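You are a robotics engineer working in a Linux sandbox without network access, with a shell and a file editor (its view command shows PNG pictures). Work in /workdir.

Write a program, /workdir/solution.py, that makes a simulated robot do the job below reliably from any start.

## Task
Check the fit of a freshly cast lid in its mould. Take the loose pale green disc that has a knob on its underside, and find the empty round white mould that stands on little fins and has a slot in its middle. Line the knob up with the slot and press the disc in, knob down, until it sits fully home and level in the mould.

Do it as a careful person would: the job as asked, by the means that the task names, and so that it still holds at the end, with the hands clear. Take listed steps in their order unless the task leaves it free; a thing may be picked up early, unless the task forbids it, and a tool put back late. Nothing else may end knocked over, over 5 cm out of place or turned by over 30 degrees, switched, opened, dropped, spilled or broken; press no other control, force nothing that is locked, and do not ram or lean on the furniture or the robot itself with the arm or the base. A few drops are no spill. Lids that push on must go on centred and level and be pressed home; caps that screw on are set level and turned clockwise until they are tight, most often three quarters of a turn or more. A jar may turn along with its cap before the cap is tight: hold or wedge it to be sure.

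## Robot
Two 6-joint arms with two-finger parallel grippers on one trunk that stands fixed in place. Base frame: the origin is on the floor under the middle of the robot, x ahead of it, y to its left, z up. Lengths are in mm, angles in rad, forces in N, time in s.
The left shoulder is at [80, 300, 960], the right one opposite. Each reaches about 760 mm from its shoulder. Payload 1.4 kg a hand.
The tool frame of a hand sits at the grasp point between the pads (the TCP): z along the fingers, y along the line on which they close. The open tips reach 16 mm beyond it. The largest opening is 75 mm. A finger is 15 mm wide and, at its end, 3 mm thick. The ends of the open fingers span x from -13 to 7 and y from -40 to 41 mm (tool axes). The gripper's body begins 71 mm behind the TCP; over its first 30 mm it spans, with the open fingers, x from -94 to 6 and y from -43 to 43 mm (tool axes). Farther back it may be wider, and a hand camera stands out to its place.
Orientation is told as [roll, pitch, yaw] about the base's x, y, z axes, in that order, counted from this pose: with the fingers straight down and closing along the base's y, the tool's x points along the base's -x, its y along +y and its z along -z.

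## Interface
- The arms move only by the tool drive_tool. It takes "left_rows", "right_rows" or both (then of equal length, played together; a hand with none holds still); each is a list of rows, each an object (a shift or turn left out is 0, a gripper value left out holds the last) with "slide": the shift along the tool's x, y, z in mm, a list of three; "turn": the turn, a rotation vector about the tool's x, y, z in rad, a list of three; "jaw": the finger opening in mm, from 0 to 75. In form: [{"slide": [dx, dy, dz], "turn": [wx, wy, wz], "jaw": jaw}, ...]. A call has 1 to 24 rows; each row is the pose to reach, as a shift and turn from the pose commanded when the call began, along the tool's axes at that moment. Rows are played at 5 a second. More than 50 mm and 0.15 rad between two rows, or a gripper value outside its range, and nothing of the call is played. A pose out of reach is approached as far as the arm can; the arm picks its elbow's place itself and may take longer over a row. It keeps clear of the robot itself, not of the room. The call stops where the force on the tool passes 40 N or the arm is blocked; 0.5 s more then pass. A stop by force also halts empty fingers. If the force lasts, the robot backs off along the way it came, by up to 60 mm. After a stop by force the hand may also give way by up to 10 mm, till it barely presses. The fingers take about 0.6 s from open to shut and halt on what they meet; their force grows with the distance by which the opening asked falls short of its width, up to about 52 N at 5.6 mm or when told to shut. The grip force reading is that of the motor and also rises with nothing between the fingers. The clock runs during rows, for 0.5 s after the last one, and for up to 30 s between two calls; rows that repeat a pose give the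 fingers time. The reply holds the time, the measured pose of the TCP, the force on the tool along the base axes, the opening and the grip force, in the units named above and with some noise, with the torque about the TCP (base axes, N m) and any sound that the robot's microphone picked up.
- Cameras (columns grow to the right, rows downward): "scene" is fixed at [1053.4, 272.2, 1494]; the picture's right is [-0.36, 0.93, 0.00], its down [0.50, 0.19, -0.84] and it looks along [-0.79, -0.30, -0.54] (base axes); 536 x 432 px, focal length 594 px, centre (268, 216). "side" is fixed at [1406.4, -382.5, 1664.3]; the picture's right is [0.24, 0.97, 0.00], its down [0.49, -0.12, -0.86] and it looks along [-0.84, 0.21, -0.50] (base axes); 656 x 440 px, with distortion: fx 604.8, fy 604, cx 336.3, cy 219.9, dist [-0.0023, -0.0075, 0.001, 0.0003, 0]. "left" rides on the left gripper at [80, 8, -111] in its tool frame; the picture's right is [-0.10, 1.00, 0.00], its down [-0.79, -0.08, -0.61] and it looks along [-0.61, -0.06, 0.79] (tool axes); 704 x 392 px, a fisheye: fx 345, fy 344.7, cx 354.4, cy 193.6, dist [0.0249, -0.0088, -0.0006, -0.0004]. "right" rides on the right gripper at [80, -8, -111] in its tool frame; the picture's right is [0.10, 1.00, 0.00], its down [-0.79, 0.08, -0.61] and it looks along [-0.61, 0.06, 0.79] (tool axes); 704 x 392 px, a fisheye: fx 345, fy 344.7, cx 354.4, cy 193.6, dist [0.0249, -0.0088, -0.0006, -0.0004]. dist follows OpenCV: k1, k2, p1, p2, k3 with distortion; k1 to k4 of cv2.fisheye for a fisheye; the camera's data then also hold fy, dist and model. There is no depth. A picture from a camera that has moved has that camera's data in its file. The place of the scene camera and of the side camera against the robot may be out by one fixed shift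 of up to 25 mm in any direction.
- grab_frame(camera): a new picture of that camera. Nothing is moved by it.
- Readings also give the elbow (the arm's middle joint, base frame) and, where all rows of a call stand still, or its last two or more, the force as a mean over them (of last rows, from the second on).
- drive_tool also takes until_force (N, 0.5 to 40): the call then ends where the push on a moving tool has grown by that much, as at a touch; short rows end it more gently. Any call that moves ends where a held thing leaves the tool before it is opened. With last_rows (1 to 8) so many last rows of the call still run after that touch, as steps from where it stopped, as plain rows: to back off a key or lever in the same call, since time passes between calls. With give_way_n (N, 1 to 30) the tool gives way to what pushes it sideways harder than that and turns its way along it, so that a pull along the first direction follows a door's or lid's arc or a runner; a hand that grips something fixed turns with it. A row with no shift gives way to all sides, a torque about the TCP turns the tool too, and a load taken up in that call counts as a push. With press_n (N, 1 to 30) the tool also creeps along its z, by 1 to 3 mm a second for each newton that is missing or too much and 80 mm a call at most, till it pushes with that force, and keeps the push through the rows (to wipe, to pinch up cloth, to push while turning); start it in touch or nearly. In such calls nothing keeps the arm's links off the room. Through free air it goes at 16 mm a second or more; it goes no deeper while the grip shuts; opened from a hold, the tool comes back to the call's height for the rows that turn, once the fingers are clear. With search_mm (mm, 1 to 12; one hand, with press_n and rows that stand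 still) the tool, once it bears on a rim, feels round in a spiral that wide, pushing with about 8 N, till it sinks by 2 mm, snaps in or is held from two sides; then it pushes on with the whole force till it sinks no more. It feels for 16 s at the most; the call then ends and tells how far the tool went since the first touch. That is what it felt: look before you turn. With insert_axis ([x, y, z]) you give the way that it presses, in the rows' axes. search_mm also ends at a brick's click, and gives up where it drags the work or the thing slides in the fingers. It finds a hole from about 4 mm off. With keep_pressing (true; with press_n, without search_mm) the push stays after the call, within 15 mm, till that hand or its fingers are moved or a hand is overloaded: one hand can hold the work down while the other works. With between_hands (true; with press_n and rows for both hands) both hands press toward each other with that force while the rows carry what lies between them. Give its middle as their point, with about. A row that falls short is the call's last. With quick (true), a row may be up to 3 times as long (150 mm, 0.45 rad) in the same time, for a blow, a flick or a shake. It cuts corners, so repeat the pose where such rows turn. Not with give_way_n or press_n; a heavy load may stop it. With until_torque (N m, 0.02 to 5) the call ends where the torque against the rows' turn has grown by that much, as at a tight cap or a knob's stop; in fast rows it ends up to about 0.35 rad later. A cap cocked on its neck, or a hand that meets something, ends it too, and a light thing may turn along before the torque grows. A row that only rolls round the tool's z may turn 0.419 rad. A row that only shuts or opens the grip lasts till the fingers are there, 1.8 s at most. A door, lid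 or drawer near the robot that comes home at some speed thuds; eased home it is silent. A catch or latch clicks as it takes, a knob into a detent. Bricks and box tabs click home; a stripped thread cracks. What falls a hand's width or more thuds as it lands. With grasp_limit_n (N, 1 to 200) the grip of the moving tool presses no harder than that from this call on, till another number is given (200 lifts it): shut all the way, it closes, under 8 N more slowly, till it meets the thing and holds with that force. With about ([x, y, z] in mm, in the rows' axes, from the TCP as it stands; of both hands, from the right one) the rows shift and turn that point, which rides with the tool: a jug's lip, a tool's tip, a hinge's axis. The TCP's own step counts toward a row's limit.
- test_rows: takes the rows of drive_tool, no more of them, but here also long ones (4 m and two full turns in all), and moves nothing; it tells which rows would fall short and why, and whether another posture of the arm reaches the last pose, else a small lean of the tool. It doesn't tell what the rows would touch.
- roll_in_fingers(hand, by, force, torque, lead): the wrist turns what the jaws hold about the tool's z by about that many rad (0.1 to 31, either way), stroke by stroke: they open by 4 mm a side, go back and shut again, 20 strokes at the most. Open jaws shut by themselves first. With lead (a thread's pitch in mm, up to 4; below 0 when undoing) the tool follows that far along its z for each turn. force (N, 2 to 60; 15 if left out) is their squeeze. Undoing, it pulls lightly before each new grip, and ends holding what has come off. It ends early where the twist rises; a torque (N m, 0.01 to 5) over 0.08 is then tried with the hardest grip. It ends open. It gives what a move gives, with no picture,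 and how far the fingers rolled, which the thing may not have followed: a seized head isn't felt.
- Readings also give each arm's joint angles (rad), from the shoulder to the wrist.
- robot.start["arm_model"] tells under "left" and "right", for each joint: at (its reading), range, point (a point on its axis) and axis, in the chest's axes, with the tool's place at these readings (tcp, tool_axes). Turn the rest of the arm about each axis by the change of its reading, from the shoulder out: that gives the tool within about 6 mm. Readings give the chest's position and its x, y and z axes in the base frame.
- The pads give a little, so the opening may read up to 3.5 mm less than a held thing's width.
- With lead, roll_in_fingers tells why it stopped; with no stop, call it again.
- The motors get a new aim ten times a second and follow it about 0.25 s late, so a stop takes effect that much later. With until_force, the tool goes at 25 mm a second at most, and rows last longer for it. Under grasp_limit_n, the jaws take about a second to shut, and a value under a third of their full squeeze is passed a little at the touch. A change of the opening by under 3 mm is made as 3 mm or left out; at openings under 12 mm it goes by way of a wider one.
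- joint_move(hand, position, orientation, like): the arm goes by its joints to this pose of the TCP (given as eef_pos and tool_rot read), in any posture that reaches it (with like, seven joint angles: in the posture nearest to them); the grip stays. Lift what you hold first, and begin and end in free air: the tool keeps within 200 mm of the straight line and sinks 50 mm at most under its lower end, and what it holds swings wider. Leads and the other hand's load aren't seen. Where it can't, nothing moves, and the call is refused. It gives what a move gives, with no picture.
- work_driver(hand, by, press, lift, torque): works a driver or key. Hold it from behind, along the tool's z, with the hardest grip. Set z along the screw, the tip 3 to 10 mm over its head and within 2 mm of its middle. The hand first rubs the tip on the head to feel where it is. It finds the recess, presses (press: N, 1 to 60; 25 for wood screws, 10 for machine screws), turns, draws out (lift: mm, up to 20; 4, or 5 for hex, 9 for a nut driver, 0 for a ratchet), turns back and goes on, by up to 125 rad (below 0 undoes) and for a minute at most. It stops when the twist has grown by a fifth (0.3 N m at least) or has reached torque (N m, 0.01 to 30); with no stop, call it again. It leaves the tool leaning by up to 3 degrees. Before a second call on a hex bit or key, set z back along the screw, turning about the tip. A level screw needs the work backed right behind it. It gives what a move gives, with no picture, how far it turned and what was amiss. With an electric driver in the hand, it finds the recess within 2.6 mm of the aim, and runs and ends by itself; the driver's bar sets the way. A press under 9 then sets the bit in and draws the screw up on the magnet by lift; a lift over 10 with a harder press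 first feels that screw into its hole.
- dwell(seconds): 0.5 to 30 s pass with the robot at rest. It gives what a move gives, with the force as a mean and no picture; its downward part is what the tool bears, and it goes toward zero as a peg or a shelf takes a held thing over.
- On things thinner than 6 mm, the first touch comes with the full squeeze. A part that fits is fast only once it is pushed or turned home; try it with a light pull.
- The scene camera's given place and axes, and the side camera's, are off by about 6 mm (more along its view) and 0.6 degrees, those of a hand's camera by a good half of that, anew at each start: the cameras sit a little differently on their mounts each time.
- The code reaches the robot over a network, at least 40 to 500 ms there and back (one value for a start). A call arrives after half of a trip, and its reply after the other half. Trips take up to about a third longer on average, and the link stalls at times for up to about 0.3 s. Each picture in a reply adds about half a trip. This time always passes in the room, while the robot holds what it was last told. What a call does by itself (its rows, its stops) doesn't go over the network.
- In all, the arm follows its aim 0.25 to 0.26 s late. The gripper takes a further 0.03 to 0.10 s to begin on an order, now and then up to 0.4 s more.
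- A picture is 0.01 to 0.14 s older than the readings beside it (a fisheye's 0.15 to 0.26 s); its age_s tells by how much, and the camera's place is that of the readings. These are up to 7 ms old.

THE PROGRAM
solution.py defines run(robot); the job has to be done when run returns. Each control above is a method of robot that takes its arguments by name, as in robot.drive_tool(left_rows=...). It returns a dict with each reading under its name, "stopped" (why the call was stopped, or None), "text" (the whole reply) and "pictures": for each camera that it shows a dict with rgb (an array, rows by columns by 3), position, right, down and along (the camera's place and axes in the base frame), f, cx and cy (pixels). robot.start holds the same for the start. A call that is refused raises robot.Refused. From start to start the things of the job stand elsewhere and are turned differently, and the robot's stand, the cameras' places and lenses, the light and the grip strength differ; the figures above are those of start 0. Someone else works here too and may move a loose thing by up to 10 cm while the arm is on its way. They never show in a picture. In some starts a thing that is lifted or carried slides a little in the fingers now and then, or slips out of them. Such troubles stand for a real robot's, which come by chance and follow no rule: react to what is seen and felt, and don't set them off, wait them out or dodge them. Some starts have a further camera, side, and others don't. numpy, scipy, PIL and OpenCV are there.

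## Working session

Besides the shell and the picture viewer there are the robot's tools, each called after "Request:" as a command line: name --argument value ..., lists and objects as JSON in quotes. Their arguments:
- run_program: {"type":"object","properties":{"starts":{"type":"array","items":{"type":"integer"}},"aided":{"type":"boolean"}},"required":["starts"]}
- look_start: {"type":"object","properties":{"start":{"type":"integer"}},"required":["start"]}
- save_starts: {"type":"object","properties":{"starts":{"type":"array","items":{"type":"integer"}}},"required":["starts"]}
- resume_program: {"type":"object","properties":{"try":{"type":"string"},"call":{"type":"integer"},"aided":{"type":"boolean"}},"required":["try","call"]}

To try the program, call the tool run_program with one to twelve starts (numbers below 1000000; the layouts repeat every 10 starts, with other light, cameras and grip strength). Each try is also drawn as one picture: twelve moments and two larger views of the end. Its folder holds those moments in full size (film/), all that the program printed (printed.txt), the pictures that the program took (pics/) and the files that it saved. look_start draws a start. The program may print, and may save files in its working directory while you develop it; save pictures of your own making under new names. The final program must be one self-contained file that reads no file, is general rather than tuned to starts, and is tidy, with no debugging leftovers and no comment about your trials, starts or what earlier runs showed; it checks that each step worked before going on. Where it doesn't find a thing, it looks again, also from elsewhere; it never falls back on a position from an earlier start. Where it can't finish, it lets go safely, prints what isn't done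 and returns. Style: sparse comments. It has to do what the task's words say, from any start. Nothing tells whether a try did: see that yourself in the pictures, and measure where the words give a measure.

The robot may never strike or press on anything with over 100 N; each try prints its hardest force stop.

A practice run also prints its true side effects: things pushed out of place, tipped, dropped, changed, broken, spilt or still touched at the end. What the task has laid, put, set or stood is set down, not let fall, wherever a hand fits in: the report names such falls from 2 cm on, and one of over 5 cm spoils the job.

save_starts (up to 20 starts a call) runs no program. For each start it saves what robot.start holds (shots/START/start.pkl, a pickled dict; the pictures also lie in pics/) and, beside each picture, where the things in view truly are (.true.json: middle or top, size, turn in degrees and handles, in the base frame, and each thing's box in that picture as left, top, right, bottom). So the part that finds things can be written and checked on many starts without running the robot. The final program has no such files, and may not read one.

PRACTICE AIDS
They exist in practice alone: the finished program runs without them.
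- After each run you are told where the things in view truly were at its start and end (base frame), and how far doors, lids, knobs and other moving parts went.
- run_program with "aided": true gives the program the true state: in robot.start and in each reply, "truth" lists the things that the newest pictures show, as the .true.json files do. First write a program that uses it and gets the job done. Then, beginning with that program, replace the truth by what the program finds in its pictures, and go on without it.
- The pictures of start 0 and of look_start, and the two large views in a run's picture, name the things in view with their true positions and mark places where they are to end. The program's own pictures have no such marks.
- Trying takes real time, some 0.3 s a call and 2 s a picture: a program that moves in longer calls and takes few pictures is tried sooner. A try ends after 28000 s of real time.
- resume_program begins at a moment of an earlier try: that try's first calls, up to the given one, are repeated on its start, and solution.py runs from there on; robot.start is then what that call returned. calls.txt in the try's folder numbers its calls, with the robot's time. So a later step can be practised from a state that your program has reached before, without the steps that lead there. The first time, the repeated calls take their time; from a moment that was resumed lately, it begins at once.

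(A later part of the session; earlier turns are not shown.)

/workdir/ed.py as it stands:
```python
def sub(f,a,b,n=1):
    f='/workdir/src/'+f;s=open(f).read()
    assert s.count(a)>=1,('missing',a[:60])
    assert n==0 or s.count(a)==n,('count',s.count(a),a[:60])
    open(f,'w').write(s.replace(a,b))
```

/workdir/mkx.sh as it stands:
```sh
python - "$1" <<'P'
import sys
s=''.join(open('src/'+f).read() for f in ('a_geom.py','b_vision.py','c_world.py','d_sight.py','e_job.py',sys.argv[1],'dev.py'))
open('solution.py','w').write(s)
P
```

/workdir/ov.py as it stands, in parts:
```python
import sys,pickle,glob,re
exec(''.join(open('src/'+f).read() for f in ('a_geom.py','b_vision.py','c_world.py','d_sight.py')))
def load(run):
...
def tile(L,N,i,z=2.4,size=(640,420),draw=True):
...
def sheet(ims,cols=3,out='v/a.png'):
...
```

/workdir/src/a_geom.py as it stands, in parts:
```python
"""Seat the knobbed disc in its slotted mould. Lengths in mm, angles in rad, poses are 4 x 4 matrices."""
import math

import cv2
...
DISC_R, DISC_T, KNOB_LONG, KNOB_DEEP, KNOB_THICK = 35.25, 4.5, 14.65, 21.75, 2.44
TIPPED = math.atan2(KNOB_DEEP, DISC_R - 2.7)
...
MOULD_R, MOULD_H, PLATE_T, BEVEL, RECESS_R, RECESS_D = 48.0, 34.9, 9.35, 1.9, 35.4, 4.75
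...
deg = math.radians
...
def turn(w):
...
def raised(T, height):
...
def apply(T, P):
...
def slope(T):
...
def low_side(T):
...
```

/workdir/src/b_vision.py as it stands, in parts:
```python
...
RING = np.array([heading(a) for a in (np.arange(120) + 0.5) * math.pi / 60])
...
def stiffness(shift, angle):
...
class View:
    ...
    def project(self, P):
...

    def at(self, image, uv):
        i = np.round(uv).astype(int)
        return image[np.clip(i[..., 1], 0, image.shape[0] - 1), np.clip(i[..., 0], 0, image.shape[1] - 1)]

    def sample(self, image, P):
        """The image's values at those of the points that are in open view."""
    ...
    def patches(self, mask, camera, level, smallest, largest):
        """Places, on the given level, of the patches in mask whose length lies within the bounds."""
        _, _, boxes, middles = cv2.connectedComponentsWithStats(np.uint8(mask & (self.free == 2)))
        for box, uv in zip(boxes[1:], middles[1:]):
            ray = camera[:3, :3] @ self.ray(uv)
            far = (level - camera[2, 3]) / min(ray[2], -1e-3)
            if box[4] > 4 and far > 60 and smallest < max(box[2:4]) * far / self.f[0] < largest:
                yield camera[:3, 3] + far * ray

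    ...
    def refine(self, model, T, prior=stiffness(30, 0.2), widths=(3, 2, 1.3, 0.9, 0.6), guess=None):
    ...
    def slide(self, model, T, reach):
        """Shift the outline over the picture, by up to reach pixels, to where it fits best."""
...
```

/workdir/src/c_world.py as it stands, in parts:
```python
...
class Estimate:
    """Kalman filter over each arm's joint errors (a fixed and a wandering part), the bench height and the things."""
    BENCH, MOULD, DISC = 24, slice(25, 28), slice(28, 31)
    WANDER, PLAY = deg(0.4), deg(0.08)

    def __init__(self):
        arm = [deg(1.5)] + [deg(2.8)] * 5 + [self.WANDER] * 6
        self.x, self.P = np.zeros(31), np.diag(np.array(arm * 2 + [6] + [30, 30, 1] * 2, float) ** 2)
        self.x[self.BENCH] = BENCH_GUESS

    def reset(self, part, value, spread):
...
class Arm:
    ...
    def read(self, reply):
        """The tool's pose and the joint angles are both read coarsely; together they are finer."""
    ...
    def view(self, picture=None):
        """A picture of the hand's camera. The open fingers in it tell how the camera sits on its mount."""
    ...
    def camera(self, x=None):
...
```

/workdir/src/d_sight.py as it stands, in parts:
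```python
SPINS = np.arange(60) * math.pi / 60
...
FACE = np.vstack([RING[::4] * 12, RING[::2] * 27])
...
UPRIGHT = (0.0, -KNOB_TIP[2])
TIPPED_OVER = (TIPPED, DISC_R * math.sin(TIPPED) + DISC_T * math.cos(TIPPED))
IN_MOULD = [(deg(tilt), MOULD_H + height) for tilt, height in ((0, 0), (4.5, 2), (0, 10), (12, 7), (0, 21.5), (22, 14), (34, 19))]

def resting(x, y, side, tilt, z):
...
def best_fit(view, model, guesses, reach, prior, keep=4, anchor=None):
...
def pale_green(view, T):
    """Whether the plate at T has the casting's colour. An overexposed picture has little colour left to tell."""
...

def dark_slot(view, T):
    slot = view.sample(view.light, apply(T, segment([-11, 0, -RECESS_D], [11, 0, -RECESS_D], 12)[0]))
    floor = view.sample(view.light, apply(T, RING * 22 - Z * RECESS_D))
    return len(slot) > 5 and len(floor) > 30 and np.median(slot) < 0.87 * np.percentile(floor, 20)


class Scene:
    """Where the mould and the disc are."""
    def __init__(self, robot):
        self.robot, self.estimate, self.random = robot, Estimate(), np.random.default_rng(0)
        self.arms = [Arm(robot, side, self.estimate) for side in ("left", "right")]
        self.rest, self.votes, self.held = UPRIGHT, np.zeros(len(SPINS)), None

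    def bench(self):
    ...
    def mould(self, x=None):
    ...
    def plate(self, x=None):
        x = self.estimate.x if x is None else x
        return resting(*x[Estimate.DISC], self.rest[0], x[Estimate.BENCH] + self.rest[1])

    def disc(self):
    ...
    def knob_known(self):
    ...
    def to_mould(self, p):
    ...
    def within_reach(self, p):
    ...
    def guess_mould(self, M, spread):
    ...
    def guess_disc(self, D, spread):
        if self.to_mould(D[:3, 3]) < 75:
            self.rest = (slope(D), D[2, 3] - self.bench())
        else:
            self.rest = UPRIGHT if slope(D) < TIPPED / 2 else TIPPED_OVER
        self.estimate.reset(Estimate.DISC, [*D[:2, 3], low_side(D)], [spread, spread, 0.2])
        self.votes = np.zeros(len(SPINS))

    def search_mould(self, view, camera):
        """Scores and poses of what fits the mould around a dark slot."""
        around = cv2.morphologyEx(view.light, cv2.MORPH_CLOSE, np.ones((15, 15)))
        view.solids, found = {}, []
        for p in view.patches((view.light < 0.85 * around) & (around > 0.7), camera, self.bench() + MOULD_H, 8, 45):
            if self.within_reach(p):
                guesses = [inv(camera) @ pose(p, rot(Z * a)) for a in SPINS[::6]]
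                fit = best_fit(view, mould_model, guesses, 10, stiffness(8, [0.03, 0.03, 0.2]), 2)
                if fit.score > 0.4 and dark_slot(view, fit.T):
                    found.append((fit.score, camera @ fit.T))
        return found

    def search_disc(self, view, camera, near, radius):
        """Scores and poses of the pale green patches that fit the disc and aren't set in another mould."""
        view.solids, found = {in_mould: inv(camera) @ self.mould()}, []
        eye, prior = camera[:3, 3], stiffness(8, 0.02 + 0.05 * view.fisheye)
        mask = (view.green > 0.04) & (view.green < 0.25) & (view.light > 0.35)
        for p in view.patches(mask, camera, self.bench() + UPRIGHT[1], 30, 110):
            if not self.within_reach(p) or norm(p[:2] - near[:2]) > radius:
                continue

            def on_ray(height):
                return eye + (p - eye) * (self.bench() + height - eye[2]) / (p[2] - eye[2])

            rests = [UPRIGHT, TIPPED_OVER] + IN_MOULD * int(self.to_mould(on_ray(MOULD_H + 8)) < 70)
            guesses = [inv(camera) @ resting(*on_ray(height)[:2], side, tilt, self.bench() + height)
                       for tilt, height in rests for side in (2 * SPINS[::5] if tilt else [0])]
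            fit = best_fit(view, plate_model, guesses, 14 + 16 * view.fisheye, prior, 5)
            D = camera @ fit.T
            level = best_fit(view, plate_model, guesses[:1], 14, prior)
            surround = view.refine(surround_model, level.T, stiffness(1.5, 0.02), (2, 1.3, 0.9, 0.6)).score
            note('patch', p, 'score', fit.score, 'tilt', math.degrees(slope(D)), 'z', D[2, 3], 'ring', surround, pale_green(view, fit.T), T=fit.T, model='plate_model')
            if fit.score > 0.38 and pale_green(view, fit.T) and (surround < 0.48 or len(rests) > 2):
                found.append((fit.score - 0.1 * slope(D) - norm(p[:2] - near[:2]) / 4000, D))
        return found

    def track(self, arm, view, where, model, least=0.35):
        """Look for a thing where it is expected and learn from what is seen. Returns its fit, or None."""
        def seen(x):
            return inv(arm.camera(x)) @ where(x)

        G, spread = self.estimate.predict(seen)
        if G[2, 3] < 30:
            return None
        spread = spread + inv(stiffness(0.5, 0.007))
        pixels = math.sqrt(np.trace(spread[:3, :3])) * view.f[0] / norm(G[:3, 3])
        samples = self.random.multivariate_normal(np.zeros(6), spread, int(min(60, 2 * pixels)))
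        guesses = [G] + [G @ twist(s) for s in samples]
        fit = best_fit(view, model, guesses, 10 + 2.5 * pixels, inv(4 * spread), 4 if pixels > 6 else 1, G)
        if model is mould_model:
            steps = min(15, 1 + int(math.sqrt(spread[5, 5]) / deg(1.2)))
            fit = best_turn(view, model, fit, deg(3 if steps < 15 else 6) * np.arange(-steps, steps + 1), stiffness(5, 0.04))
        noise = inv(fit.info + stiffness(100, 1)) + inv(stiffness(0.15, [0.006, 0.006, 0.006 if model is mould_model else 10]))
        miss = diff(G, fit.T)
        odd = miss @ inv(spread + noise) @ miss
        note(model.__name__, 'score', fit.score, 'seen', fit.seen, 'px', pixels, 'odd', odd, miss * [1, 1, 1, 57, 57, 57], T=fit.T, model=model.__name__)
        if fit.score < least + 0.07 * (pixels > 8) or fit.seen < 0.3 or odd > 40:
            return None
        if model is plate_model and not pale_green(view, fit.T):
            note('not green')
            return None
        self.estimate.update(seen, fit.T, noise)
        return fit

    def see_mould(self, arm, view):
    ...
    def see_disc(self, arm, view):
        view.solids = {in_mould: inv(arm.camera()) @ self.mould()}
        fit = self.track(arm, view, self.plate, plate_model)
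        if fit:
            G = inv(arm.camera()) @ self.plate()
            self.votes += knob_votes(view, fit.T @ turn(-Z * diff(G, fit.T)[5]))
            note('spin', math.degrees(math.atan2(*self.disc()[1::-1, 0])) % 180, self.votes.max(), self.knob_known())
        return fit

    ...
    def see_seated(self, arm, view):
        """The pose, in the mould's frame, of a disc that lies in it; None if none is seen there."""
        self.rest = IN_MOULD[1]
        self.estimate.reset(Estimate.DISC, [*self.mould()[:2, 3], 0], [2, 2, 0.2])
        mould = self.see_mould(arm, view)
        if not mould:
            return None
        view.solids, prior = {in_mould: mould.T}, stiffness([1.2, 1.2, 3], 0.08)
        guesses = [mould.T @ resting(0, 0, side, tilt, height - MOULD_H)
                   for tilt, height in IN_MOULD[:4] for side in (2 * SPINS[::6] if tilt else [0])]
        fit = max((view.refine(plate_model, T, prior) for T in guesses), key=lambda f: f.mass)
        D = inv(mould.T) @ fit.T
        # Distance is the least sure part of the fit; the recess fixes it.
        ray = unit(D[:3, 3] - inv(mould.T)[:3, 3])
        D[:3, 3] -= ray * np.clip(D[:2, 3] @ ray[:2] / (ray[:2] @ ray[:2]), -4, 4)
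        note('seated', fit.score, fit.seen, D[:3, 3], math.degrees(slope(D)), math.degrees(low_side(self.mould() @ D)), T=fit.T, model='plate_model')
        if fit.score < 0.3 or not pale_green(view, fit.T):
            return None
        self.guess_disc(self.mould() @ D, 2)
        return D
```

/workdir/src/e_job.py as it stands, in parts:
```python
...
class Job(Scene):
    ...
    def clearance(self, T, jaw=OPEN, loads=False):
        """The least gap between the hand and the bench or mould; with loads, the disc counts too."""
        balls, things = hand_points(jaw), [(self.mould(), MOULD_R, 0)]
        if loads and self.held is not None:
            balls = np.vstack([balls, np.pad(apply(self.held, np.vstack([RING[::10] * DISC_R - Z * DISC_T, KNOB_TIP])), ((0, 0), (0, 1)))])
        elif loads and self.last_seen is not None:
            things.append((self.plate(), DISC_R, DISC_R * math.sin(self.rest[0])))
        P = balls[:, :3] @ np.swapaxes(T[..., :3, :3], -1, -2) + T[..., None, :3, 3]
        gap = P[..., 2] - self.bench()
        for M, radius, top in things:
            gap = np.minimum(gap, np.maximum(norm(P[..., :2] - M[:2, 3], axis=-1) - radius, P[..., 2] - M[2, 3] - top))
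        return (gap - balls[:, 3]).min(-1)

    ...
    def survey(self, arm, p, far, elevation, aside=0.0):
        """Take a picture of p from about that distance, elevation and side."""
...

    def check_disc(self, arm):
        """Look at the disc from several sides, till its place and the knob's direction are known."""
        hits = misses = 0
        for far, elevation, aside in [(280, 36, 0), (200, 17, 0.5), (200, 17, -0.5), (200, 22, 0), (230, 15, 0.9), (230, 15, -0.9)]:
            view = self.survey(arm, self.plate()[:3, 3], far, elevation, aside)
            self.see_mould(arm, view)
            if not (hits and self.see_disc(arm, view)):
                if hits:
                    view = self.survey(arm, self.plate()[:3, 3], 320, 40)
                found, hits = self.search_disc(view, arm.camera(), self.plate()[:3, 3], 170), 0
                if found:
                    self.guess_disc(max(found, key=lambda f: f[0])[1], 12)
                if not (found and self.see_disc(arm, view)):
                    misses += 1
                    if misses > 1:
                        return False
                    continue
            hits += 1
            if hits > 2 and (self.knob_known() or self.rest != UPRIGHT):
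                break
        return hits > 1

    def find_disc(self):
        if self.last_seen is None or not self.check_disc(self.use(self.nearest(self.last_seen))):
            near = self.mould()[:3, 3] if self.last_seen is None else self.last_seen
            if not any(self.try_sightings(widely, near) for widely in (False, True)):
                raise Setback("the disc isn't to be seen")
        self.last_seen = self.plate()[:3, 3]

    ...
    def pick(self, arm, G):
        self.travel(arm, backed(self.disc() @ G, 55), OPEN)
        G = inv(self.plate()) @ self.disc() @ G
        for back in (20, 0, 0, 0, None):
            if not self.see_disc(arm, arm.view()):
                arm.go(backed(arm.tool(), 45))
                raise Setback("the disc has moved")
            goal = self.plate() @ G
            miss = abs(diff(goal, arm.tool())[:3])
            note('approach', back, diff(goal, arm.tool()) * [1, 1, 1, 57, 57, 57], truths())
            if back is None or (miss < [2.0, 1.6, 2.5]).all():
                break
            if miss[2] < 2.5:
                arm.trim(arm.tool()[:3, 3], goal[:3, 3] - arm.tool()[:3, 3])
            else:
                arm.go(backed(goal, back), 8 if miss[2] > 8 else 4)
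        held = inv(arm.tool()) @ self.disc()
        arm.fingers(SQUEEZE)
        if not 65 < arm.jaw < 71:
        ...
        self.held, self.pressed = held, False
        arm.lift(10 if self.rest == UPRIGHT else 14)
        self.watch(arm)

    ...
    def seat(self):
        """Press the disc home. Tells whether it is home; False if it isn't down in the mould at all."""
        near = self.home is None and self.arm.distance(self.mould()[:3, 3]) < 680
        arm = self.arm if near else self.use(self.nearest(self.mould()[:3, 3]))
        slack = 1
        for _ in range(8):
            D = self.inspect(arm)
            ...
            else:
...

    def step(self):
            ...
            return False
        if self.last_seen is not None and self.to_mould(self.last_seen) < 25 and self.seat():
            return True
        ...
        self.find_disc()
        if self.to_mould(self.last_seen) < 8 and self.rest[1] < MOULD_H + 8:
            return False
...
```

```bash
cd /workdir && python - <<'E'
from ed import sub
f='c_world.py'
sub(f,'slice(25, 28), slice(28, 31)','slice(25, 28), slice(28, 33)')
sub(f,'np.zeros(31), np.diag(np.array(arm * 2 + [6] + [30, 30, 1] * 2, float) ** 2)','np.zeros(33), np.diag(np.array(arm * 2 + [6] + [0] * 8) ** 2)')
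f='b_vision.py'
sub(f,'''        """Places, on the given level, of the patches in mask whose length lies within the bounds."""
        _, _, boxes, middles = cv2.connectedComponentsWithStats(np.uint8(mask & (self.free == 2)))
        for box, uv in zip(boxes[1:], middles[1:]):''','''        """The patches in mask whose length lies within the bounds, with their places on the given level."""
        count, labels, boxes, middles = cv2.connectedComponentsWithStats(np.uint8(mask & (self.free == 2)))
        for label, box, uv in zip(range(1, count), boxes[1:], middles[1:]):''')
sub(f,'yield camera[:3, 3] + far * ray','yield labels == label, camera[:3, 3] + far * ray')
f='d_sight.py'
sub(f,'''IN_MOULD = [(deg(tilt), MOULD_H + height) for tilt, height in ((0, 0), (4.5, 2), (0, 10), (12, 7), (0, 21.5), (22, 14), (34, 19))]''',
'''IN_MOULD = [(deg(tilt), MOULD_H + height) for tilt, height in ((0, 0), (4.5, 2), (0, 10), (12, 7))]
ON_MOULD = [(deg(tilt), MOULD_H + height) for tilt, height in ((0, 0), (0, 21.5), (14, 9), (24, 19), (35, 19))]''')
sub(f,'''def dark_slot(''','''def evenly_lit(view, T):
    light = view.sample(view.light, apply(T, np.vstack([FACE, RING[::3] * 20, RING[::3] * 31])))
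    return np.percentile(light, 8) > 0.69 * np.percentile(light, 92)


def overlap(view, T, patch):
    """How well the plate's silhouette and the greener part of the patch cover each other."""
    corners = view.project(apply(T, np.vstack([RING[::4] * DISC_R, RING[::4] * DISC_R - Z * DISC_T])))
    plate = cv2.fillConvexPoly(np.zeros_like(view.free), cv2.convexHull(np.int32(corners + 0.5)), 1) > 0
    return (plate & patch).sum() / (plate | patch).sum()


def dark_slot(''')
sub(f,'self.rest, self.votes, self.held = UPRIGHT, np.zeros(len(SPINS)), None','self.upright, self.votes, self.held = True, np.zeros(len(SPINS)), None')
sub(f,'''        return resting(*x[Estimate.DISC], self.rest[0], x[Estimate.BENCH] + self.rest[1])''','''        return raised(resting(*x[Estimate.DISC]), x[Estimate.BENCH])''')
sub(f,'''        if self.to_mould(D[:3, 3]) < 75:
            self.rest = (slope(D), D[2, 3] - self.bench())
        else:
            self.rest = UPRIGHT if slope(D) < TIPPED / 2 else TIPPED_OVER
        self.estimate.reset(Estimate.DISC, [*D[:2, 3], low_side(D)], [spread, spread, 0.2])
''','''        """On the bare bench the disc can only stand upright or lie tipped; at the mould it can rest in many ways."""
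        free = self.to_mould(D[:3, 3]) < 85
        self.upright = slope(D) < TIPPED / 2 and not free
        rest = (slope(D), D[2, 3] - self.bench()) if free else UPRIGHT if self.upright else TIPPED_OVER
        self.estimate.reset(Estimate.DISC, [*D[:2, 3], low_side(D), *rest], [spread, spread, 0.2, 0.06 * free, 0.4 * spread * free])
''')
sub(f,'for p in view.patches((view.light','for _, p in view.patches((view.light')
s=open('src/'+f).read()
a=s.index('        for p in view.patches(mask');b=s.index('    def track(')
s=s[:a]+'''        for patch, p in view.patches(mask, camera, self.bench() + UPRIGHT[1], 30, 130):
            if not self.within_reach(p) or norm(p[:2] - near[:2]) > radius:
                continue

            def guesses(rests):
                return [inv(camera) @ resting(*(eye + (p - eye) * (self.bench() + height - eye[2]) / (p[2] - eye[2]))[:2],
                                              side, tilt, self.bench() + height)
                        for tilt, height in rests for side in (2 * SPINS[::5] if tilt else [0])]

            if self.to_mould((camera @ guesses(ON_MOULD[1:2])[0])[:3, 3]) < 85:
                # The recess has the disc's outline, so here the patch's shape has a say.
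                patch &= view.green > 0.55 * np.percentile(view.green[patch], 80)
                starts = sorted(guesses([UPRIGHT, TIPPED_OVER] + ON_MOULD), key=lambda T: -overlap(view, T, patch))[:14]
                fits = [view.refine(plate_model, S, stiffness(8, 0.1), (5, 3, 2, 1.3, 0.9, 0.6))
                        for T in starts for S in (T, view.slide(plate_model, T, 12)[1])]
                fit, surround = max(fits, key=lambda f: f.score * overlap(view, f.T, patch) ** 2), 0
            else:
                fit = best_fit(view, plate_model, guesses([UPRIGHT, TIPPED_OVER]), 14 + 16 * view.fisheye, prior, 5)
                level = best_fit(view, plate_model, guesses([UPRIGHT]), 14, prior)
                surround = view.refine(surround_model, level.T, stiffness(1.5, 0.02), (2, 1.3, 0.9, 0.6)).score
            D = camera @ fit.T
            note('patch', p, 'score', fit.score, 'tilt', math.degrees(slope(D)), 'z', D[2, 3], 'ring', surround, 'iou', overlap(view, fit.T, patch), pale_green(view, fit.T), T=fit.T, model='plate_model')
            if fit.score > 0.38 and pale_green(view, fit.T) and surround < 0.48:
                found.append((fit.score - 0.1 * slope(D) - norm(p[:2] - near[:2]) / 4000, D))
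        return found

'''+s[b:]
open('src/'+f,'w').write(s)
sub(f,'''        self.rest = IN_MOULD[1]
        self.estimate.reset(Estimate.DISC, [*self.mould()[:2, 3], 0], [2, 2, 0.2])
''','''        self.guess_disc(raised(self.mould(), 2), 2)
''')
sub(f,'IN_MOULD[:4]','IN_MOULD')
sub(f,'if fit.score < 0.3 or not pale_green(view, fit.T):','if fit.score < 0.3 or not pale_green(view, fit.T) or not evenly_lit(view, fit.T):')
f='e_job.py'
sub(f,'DISC_R * math.sin(self.rest[0])','DISC_R * math.sin(slope(self.plate()))')
sub(f,'self.knob_known() or self.rest != UPRIGHT','self.knob_known() or not self.upright')
sub(f,'10 if self.rest == UPRIGHT else 14','10 if self.upright else 14')
sub(f,'self.rest[1] < MOULD_H + 8','self.last_seen[2] < self.mould()[2, 3] + 8')
E
grep -n 'self.rest' src/[a-e]_*.py
cat > t27.py <<'E'
from ov import *
def note(*a,**k): NN.append((a,k))
np.set_printoptions(precision=1,suppress=True)
ims=[]
for run,first in (('015_start38',42),('015_start34',51),('015_start30',46),('015_start48',42)):
    L,N=load(run);k=0
    F=[n for n in N if n[0]>first and n[1].startswith('mould_model') and float(n[1].split()[2])>0.3]
    for n in F[::max(1,len(F)//6)][:6]:
        r=L[n[0]-1][2];side,pic=list(r['pictures'].items())[0];v=View(pic)
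        t=[t for t in r['truth'] if t['name'].startswith('knobbed')][0];m=[t for t in r['truth'] if t['name'].startswith('small finned')][0]
        S=Scene.__new__(Scene);S.estimate=Estimate();S.within_reach=lambda p:True
        S.estimate.x[25:28]=[*m['centre'][:2],0]
        cam=S.mould()@inv(n[2]['T']);NN=[]
        f=S.search_disc(v,cam,S.mould()[:3,3],150)
        if f:
            D=max(f,key=lambda f:f[0])[1];c=apply(D,-13*Z)
            print(run[9:],n[0],'true r %.0f z %d t %d'%(norm(np.array(t['centre'][:2])-m['centre'][:2]),t['centre'][2],t['tilt']),'| r %.0f z %.0f t %.0f'%(S.to_mould(c),c[2],math.degrees(slope(D))),'%.2f iou %.2f'%(NN[-1][0][3],NN[-1][0][11]))
        else: print(run[9:],n[0],'none',[(round(a[3],2),round(a[11],2),a[12]) for a,_ in NN])
        ims.append(tile(L,[(n[0],'',k_) for a,k_ in NN] or [n],n[0],1.3,(260,200)))
sheet(ims,6)
E
python t27.py
```

```text
Traceback (most recent call last):
  File "/workdir/t27.py", line 14, in <module>
    f=S.search_disc(v,cam,S.mould()[:3,3],150)
  File "<string>", line 725, in search_disc
NameError: name 'note' is not defined. Did you mean: 'None'?
```

View /workdir/v/a.png

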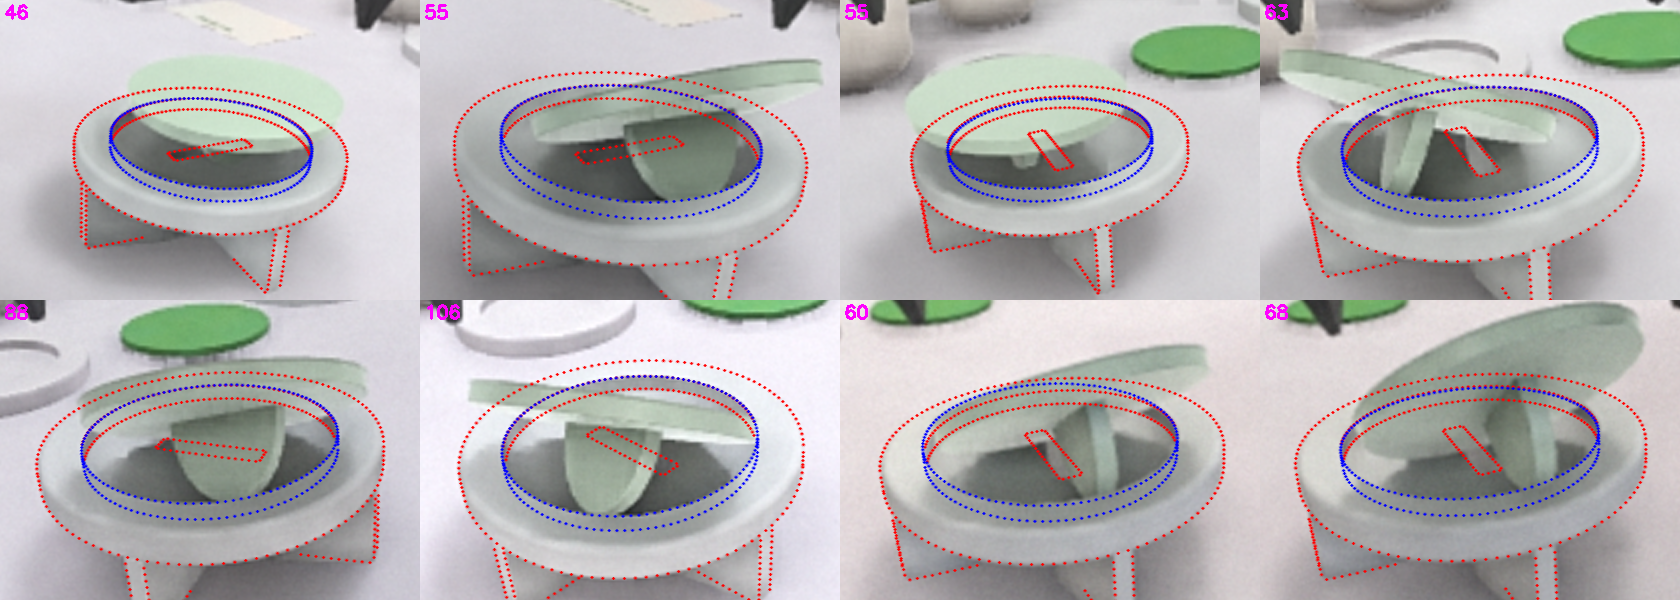

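```bash
cd /workdir && sed -i 's/^np.set_printoptions/import ov; ov.note=note\nnp.set_printoptions/' t27.py && python t27.py
```

```text
38 46 true r 10 z 943 t 0 | r 39 z 922 t 10 0.47 iou 0.76
38 49 none [(np.float64(0.33), np.float64(0.67), np.True_)]
38 55 true r 25 z 942 t 34 | r 1 z 923 t 0 0.69 iou 0.42
34 55 true r 13 z 943 t 0 | r 15 z 945 t 0 0.76 iou 0.12
34 57 none [(np.float64(0.35), np.float64(0.37), np.False_), (np.float64(0.71), np.float64(0.09), np.False_)]
34 63 none [(np.float64(0.42), np.float64(0.43), np.False_), (np.float64(0.73), np.float64(0.1), np.False_)]
30 52 true r 24 z 943 t 34 | r 2 z 922 t 31 0.53 iou 0.41
30 62 none [(np.float64(0.38), np.float64(0.7), np.True_)]
30 71 true r 24 z 943 t 34 | r 78 z 908 t 35 0.76 iou 0.16
30 80 none []
30 86 true r 24 z 943 t 34 | r 24 z 943 t 34 0.45 iou 0.73
30 90 none [(np.float64(0.49), np.float64(0.43), False), (np.float64(0.47), np.float64(0.05), np.False_)]
48 47 true r 25 z 943 t 35 | r 2 z 920 t 1 0.79 iou 0.59
48 50 none [(np.float64(0.32), np.float64(0.77), np.True_)]
48 56 true r 25 z 943 t 35 | r 68 z 910 t 35 0.43 iou 0.52
48 58 none [(np.float64(0.24), np.float64(0.7), np.True_)]
48 60 true r 25 z 943 t 35 | r 1 z 924 t 2 0.47 iou 0.56
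48 62 true r 25 z 943 t 35 | r 3 z 918 t 8 0.49 iou 0.58
```

View /workdir/v/a.png

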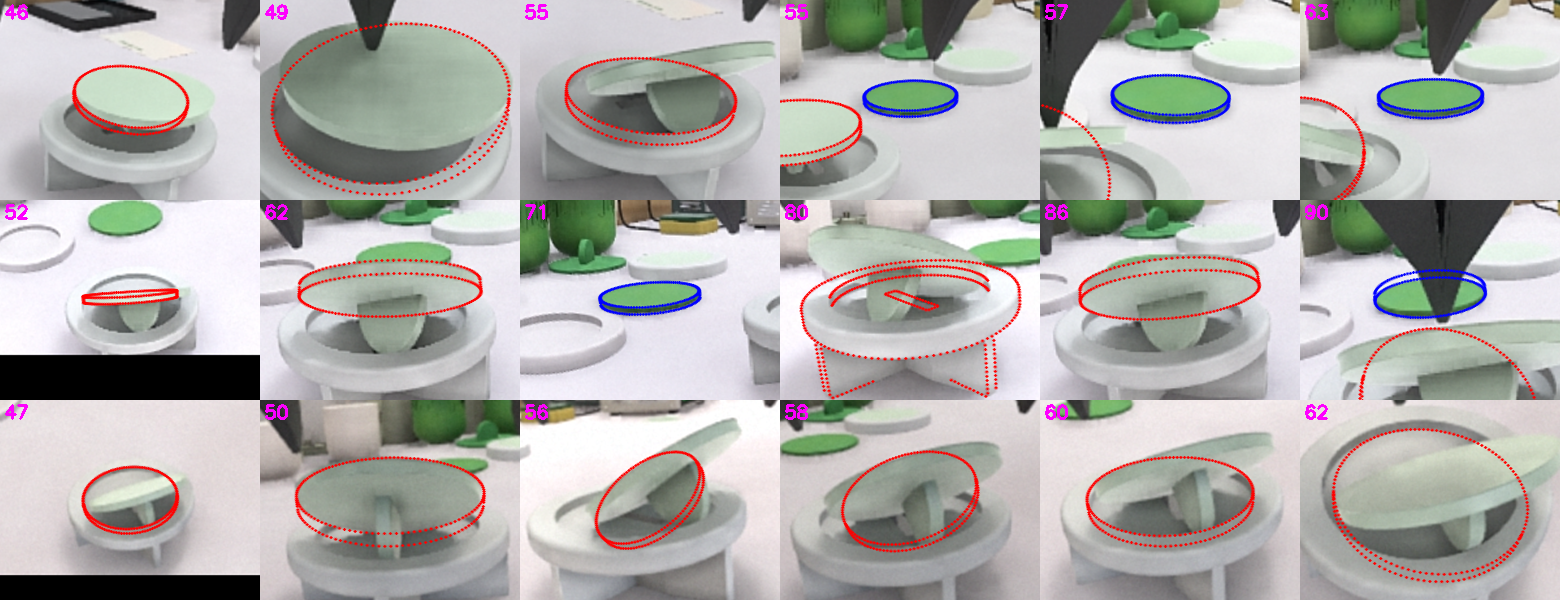

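```bash
cd /workdir && python - <<'E'
from ed import sub
f='b_vision.py'
sub(f,'''        """The patches in mask whose length lies within the bounds, with their places on the given level."""
        count, labels, boxes, middles = cv2.connectedComponentsWithStats(np.uint8(mask & (self.free == 2)))
        for label, box, uv in zip(range(1, count), boxes[1:], middles[1:]):''','''        """Places, on the given level, of the patches in mask whose length lies within the bounds."""
        _, _, boxes, middles = cv2.connectedComponentsWithStats(np.uint8(mask & (self.free == 2)))
        for box, uv in zip(boxes[1:], middles[1:]):''')
sub(f,'yield labels == label, camera[:3, 3] + far * ray','yield camera[:3, 3] + far * ray')
sub(f,'''    def at(self, image, uv):''','''    def without_mould(self, T):
        """This view with the edges of the mould at T wiped out: its recess has the very outline of the disc."""
        other, wiped = copy.copy(self), np.ones(self.free.shape, np.float32)
        for r, z in ((RECESS_R, 0), (RECESS_R, -RECESS_D)):
            cv2.polylines(wiped, [np.int32(16 * self.project(apply(T, RING * r + Z * z)))], True, 0, 3, shift=4)
        other.gx, other.gy, other.maps, other.solids = self.gx * wiped[..., None], self.gy * wiped[..., None], None, {in_mould: T}
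        return other

    def at(self, image, uv):''')
sub('a_geom.py','import math\n','import copy\nimport math\n')
f='d_sight.py'
s=open('src/'+f).read()
a=s.index('def overlap(');b=s.index('def dark_slot(')
s=s[:a]+s[b:]
s=s.replace('for _, p in view.patches((view.light','for p in view.patches((view.light')
a=s.index('        for patch, p in view.patches(mask');b=s.index('    def track(')
s=s[:a]+'''        for p in view.patches(mask, camera, self.bench() + UPRIGHT[1], 30, 130):
            if not self.within_reach(p) or norm(p[:2] - near[:2]) > radius:
                continue

            def guesses(rests, sides, lower=0):
                return [inv(camera) @ resting(*(eye + (p - eye) * (self.bench() + height - lower - eye[2]) / (p[2] - eye[2]))[:2],
                                              side, tilt, self.bench() + height)
                        for tilt, height in rests for side in (np.arange(sides) * 2 * math.pi / sides if tilt else [0])]

            if self.to_mould((camera @ guesses(ON_MOULD[:1], 1)[0])[:3, 3]) < 85:
                starts = guesses([UPRIGHT, TIPPED_OVER], 24) + [T for lower in (0, 6, 12) for T in guesses(ON_MOULD, 24, lower)]
                fit, surround = best_fit(view.without_mould(view.solids[in_mould]), plate_model, starts, 24, stiffness(8, 0.07), 16), 0
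            else:
                fit = best_fit(view, plate_model, guesses([UPRIGHT, TIPPED_OVER], 12), 14 + 16 * view.fisheye, prior, 5)
                level = best_fit(view, plate_model, guesses([UPRIGHT], 1), 14, prior)
                surround = view.refine(surround_model, level.T, stiffness(1.5, 0.02), (2, 1.3, 0.9, 0.6)).score
            D = camera @ fit.T
            note('patch', p, 'score', fit.score, 'tilt', math.degrees(slope(D)), 'z', D[2, 3], 'ring', surround, 'iou', 0, pale_green(view, fit.T), T=fit.T, model='plate_model')
            if fit.score > 0.38 and pale_green(view, fit.T) and surround < 0.48:
                found.append((fit.score - 0.1 * slope(D) - norm(p[:2] - near[:2]) / 4000, D))
        return found

'''+s[b:]
open('src/'+f,'w').write(s)
sub(f,'((0, 0), (0, 21.5), (14, 9), (24, 19), (35, 19))','((0, 21.5), (14, 9), (26, 19), (35, 19))')
E
sed -i 's/ims.append(tile(L,\[(n\[0\],.., *k_) for a,k_ in NN\] or \[n\]/ims.append(tile(L,[(n[0],"",k_) for a,k_ in NN if a[12]] or [n]/; s/,.%.2f iou %.2f.%(NN\[-1\]\[0\]\[3\],NN\[-1\]\[0\]\[11\])/,"%.2f"%max(x[0] for x in f)/; s/(round(a\[3\],2),round(a\[11\],2),a\[12\])/"%.2f %s"%(a[3],a[12])/' t27.py; time python t27.py
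```

```text
38 46 true r 10 z 943 t 0 | r 12 z 945 t 1 0.69
38 49 true r 9 z 943 t 4 | r 11 z 945 t 4 0.58
38 55 true r 25 z 942 t 34 | r 46 z 944 t 1 0.44
34 55 true r 13 z 943 t 0 | r 15 z 945 t 1 0.59
34 57 true r 9 z 943 t 29 | r 21 z 947 t 25 0.38
34 63 true r 24 z 943 t 35 | r 25 z 943 t 35 0.45
30 52 true r 24 z 943 t 34 | r 47 z 955 t 34 0.46
30 62 none ['0.33 True']
30 71 true r 24 z 943 t 34 | r 22 z 944 t 28 0.45
30 80 none []
30 86 true r 24 z 943 t 34 | r 18 z 946 t 2 0.43
30 90 true r 24 z 943 t 34 | r 23 z 942 t 35 0.46
48 47 true r 25 z 943 t 35 | r 27 z 944 t 34 0.60
48 50 none ['0.54 False']
48 56 true r 25 z 943 t 35 | r 21 z 945 t 27 0.46
48 58 true r 25 z 943 t 35 | r 19 z 945 t 13 0.48
48 60 true r 25 z 943 t 35 | r 19 z 944 t 17 0.47
48 62 true r 25 z 943 t 35 | r 25 z 943 t 34 0.45
real	0m17.362s
user	0m16.181s
sys	0m0.656s
```

View /workdir/v/a.png

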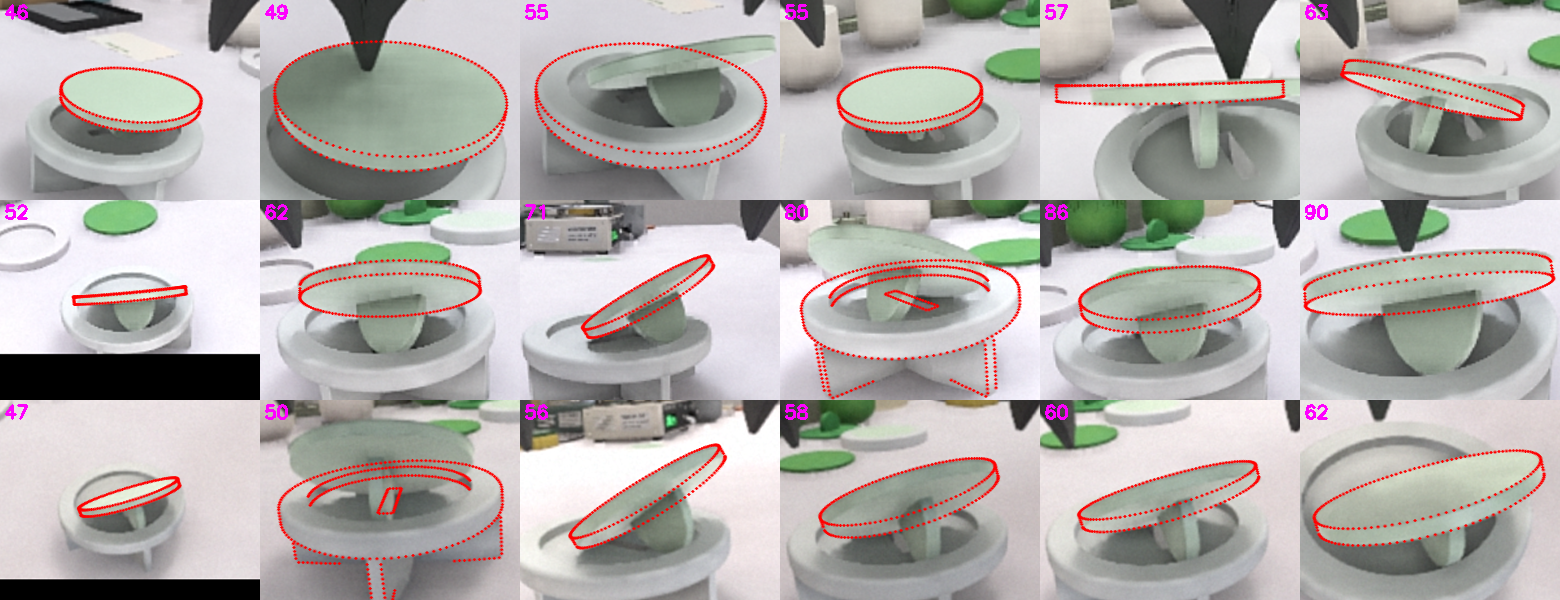

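```bash
cd /workdir && python - <<'E'
from ed import sub
f='b_vision.py'
sub(f,'((RECESS_R, 0), (RECESS_R, -RECESS_D))','((RECESS_R, 0), (RECESS_R, -RECESS_D), (MOULD_R - 0.5, -0.5), (MOULD_R - 0.5, 0.5 - PLATE_T))')
f='d_sight.py'
sub(f,'''                return [inv(camera) @ resting(*(eye + (p - eye) * (self.bench() + height - lower - eye[2]) / (p[2] - eye[2]))[:2],
                                              side, tilt, self.bench() + height)
''','''                return [inv(camera) @ resting(*(eye + (p - eye) * (self.bench() + height - lower - eye[2]) / (p[2] - eye[2]))[:2],
                                              side, tilt, self.bench() + height) @ turn(Z * (side + math.pi / 2))
''')
sub(f,'''                starts = guesses([UPRIGHT, TIPPED_OVER], 24) + [T for lower in (0, 6, 12) for T in guesses(ON_MOULD, 24, lower)]
                fit, surround = best_fit(view.without_mould(view.solids[in_mould]), plate_model, starts, 24, stiffness(8, 0.07), 16), 0
''','''                clean, surround = view.without_mould(view.solids[in_mould]), 0
                fits = [best_fit(clean, model, [T for lower in (0, 6, 12) for T in guesses(rests, 24, lower)], 24, stiffness(8, 0.07), 12)
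                        for model, rests in ((plate_model, [UPRIGHT] + ON_MOULD[:1]), (disc_model, [TIPPED_OVER] + ON_MOULD[1:]))]
                fit = max(fits, key=lambda f: f.mass * f.score * pale_green(view, f.T))
''')
sub(f,'''        view.solids = {in_mould: inv(arm.camera()) @ self.mould()}
        fit = self.track(arm, view, self.plate, plate_model)
''','''        view.solids = {in_mould: inv(arm.camera()) @ self.mould()}
        if self.to_mould(self.plate()[:3, 3]) < 50:
            view = view.without_mould(view.solids[in_mould])
        fit = self.track(arm, view, self.plate, plate_model, 0.35 if self.upright else 0.3)
''')
sub(f,'if fit.score > 0.38 and pale_green(view, fit.T) and surround','if fit.score > 0.35 and pale_green(view, fit.T) and surround')
E
time python t27.py
```

```text
38 46 true r 10 z 943 t 0 | r 12 z 945 t 1 0.66
38 49 true r 9 z 943 t 4 | r 10 z 945 t 4 0.54
38 55 true r 25 z 942 t 34 | r 25 z 942 t 34 0.41
34 55 true r 13 z 943 t 0 | r 15 z 945 t 1 0.54
34 57 true r 9 z 943 t 29 | r 33 z 929 t 26 0.31
34 63 true r 24 z 943 t 35 | r 25 z 943 t 35 0.34
30 52 true r 24 z 943 t 34 | r 26 z 940 t 33 0.42
30 62 true r 24 z 943 t 34 | r 18 z 945 t 5 0.40
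30 71 none ['0.32 True', '0.76 False']
30 80 none []
30 86 true r 24 z 943 t 34 | r 24 z 943 t 35 0.31
30 90 true r 24 z 943 t 34 | r 23 z 942 t 36 0.33
48 47 true r 25 z 943 t 35 | r 40 z 957 t 35 0.36
48 50 none ['0.22 True']
48 56 true r 25 z 943 t 35 | r 21 z 945 t 27 0.35
48 58 true r 25 z 943 t 35 | r 20 z 946 t 13 0.39
48 60 true r 25 z 943 t 35 | r 18 z 943 t 17 0.35
48 62 true r 25 z 943 t 35 | r 25 z 943 t 34 0.35
real	0m22.400s
user	0m20.325s
sys	0m0.737s
```

```bash
cd /workdir && python - <<'E'
from ed import sub
f='d_sight.py'
s=open('src/'+f).read()
a=s.index('    def search_disc(');b=s.index('    def track(')
s=s[:a]+'''    def search_disc(self, view, camera, near, radius):
        """Scores and poses of what fits the disc at the pale green patches and isn't set in another mould."""
        view.solids, found = {in_mould: inv(camera) @ self.mould()}, []
        eye, prior = camera[:3, 3], stiffness(8, 0.02 + 0.05 * view.fisheye)

        def under(p, height):
            return eye + (p - eye) * (self.bench() + height - eye[2]) / (p[2] - eye[2])

        def guesses(p, rests, sides=12, lower=0):
            return [inv(camera) @ resting(*under(p, height - lower)[:2], side, tilt, self.bench() + height) @ turn(Z * (side + math.pi / 2))
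                    for tilt, height in rests for side in np.arange(sides if tilt else 1) * 2 * math.pi / sides]

        for p in view.patches((view.green > 0.04) & (view.green < 0.25) & (view.light > 0.35), camera, self.bench() + UPRIGHT[1], 30, 130):
            if not self.within_reach(p) or norm(p[:2] - near[:2]) > radius:
                continue
            if min(self.to_mould(p), self.to_mould(under(p, MOULD_H + 15))) < 80:
                clean = view.without_mould(view.solids[in_mould])
                fits = [best_fit(clean, disc_model if rest[0] else plate_model, guesses(p, [rest], 24) + guesses(p, [rest], 24, 10),
                                 24, stiffness(6, 0.04), 6) for rest in [UPRIGHT, TIPPED_OVER] + ON_MOULD]
            else:
                fits = [best_fit(view, plate_model, guesses(p, [UPRIGHT, TIPPED_OVER]), 14 + 16 * view.fisheye, prior, 5)]
                level = best_fit(view, plate_model, guesses(p, [UPRIGHT]), 14, prior)
                if view.refine(surround_model, level.T, stiffness(1.5, 0.02), (2, 1.3, 0.9, 0.6)).score > 0.48:
                    continue
            for fit in fits:
                D = camera @ fit.T
                note('patch', p, 'score', fit.score, 'tilt', math.degrees(slope(D)), 'z', D[2, 3], pale_green(view, fit.T), T=fit.T, model='plate_model')
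                if fit.score > (0.38 if len(fits) == 1 else 0.28) and pale_green(view, fit.T):
                    found.append((fit.score - 0.1 * slope(D) - norm(p[:2] - near[:2]) / 4000, D))
        return found

    def best_in_all(self, views, near):
        """At the mould one picture can mislead; the disc's pose that fits all of them best."""
        found = [D for view, camera in views for _, D in self.search_disc(view, camera, near, 120)]
        views = [(view.without_mould(inv(camera) @ self.mould()), inv(camera)) for view, camera in views]

        def support(D):
            fits = [view.refine(plate_model, C @ D, stiffness(2, 0.03), (5, 3, 2, 1.3, 0.9, 0.6)) for view, C in views]
            return sum(fit.score * fit.seen * pale_green(view, fit.T) for fit, (view, _) in zip(fits, views))

        return max(found, key=support, default=None)

'''+s[b:]
open('src/'+f,'w').write(s)
f='e_job.py'
s=open('src/'+f).read()
a=s.index('    def check_disc(');b=s.index('    def find_disc(')
s=s[:a]+'''    def spot_disc(self, arm, view):
        """Search the picture around where the disc was; tell whether it was found."""
        near = self.plate()[:3, 3]
        D = max(self.search_disc(view, arm.camera(), near, 170), key=lambda f: f[0], default=(0, None))[1]
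        if self.to_mould(near if D is None else D[:3, 3]) < 75:
            views, near = [], near if D is None else D[:3, 3]
            for far, elevation, aside in ((200, 20, 0.5), (200, 20, -0.5), (200, 30, 0), (220, 44, 0)):
                view = self.survey(arm, near, far, elevation, aside)
                self.see_mould(arm, view)
                views.append((view, arm.camera()))
            D = self.best_in_all(views, near)
        if D is not None:
            self.guess_disc(D, 12 if self.to_mould(D[:3, 3]) > 75 else 4)
        return D is not None and self.see_disc(arm, view)

    def check_disc(self, arm):
        """Look at the disc from several sides, till its place and the knob's direction are known."""
        hits = misses = 0
        for far, elevation, aside in [(280, 36, 0), (200, 17, 0.5), (200, 17, -0.5), (200, 22, 0), (230, 15, 0.9), (230, 15, -0.9)]:
            view = self.survey(arm, self.plate()[:3, 3], far, elevation, aside)
            self.see_mould(arm, view)
            if hits and self.see_disc(arm, view):
                hits += 1
            elif hits and self.to_mould(self.plate()[:3, 3]) < 75 and misses < 2:
                misses += 1
            elif self.spot_disc(arm, self.survey(arm, self.plate()[:3, 3], 320, 40) if hits else view):
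                hits = 1
            else:
                hits, misses = 0, misses + 1
                if misses > 1:
                    return False
            if hits > 2 and (self.knob_known() or not self.upright):
                break
        return hits > 1

'''+s[b:]
open('src/'+f,'w').write(s)
sub(f,'''        arm = self.arm
        if self.held is not None and arm.jaw <''','''        arm = self.arm
        self.guess_mould(self.mould(), 4)
        if self.held is not None and arm.jaw <''')
sub(f,'self.to_mould(self.last_seen) < 25 and self.seat()','self.to_mould(self.last_seen) < 45 and self.seat()')
E
cat > t27.py <<'E'
from ov import *
import ov,itertools; ov.note=lambda *a,**k:0
for run,first,last in (('015_start38',52,99),('015_start34',60,99),('015_start30',46,89),('015_start48',42,61)):
    L,N=load(run)
    F=list({n[0]:n for n in N if first<n[0]<last and n[1].startswith('mould_model') and float(n[1].split()[2])>0.3}.values())
    for k in range(min(3,1+len(F)//4)):
        views=[]
        for n in F[k::max(1,len(F)//4)][:4]:
            r=L[n[0]-1][2];side,pic=list(r['pictures'].items())[0]
            t=[t for t in r['truth'] if t['name'].startswith('knobbed')][0];m=[t for t in r['truth'] if t['name'].startswith('small finned')][0]
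            S=Scene.__new__(Scene);S.estimate=Estimate();S.within_reach=lambda p:True
            S.estimate.x[25:28]=[*m['centre'][:2],0]
            v=View(pic);cs=[S.mould()@turn(Z*a)@inv(n[2]['T']) for a in (0,)]
            views.append((v,cs[0]))
        D=S.best_in_all(views,S.mould()[:3,3]);c=apply(D,-13*Z)
        print(run[9:],len(views),'true r %.0f z %d t %d'%(norm(np.array(t['centre'][:2])-m['centre'][:2]),t['centre'][2],t['tilt']),'| r %.0f z %.0f t %.0f'%(S.to_mould(c),c[2],math.degrees(slope(D))))
E
time python t27.py; sed -i 's/r = rng.choice(.*/r = rng.choice([8, 12, 20, 28, 36])/' src/x5.py; sh mkx.sh x5.py
```

```text
38 1 true r 25 z 942 t 34 | r 25 z 944 t 24
34 1 true r 24 z 943 t 35 | r 23 z 944 t 25
30 4 true r 24 z 943 t 34 | r 21 z 944 t 32
30 4 true r 24 z 943 t 34 | r 24 z 943 t 34
30 4 true r 24 z 943 t 34 | r 21 z 944 t 32
48 4 true r 25 z 943 t 35 | r 26 z 944 t 35
48 4 true r 25 z 943 t 35 | r 18 z 943 t 17
real	0m24.631s
user	0m23.518s
sys	0m0.707s
```

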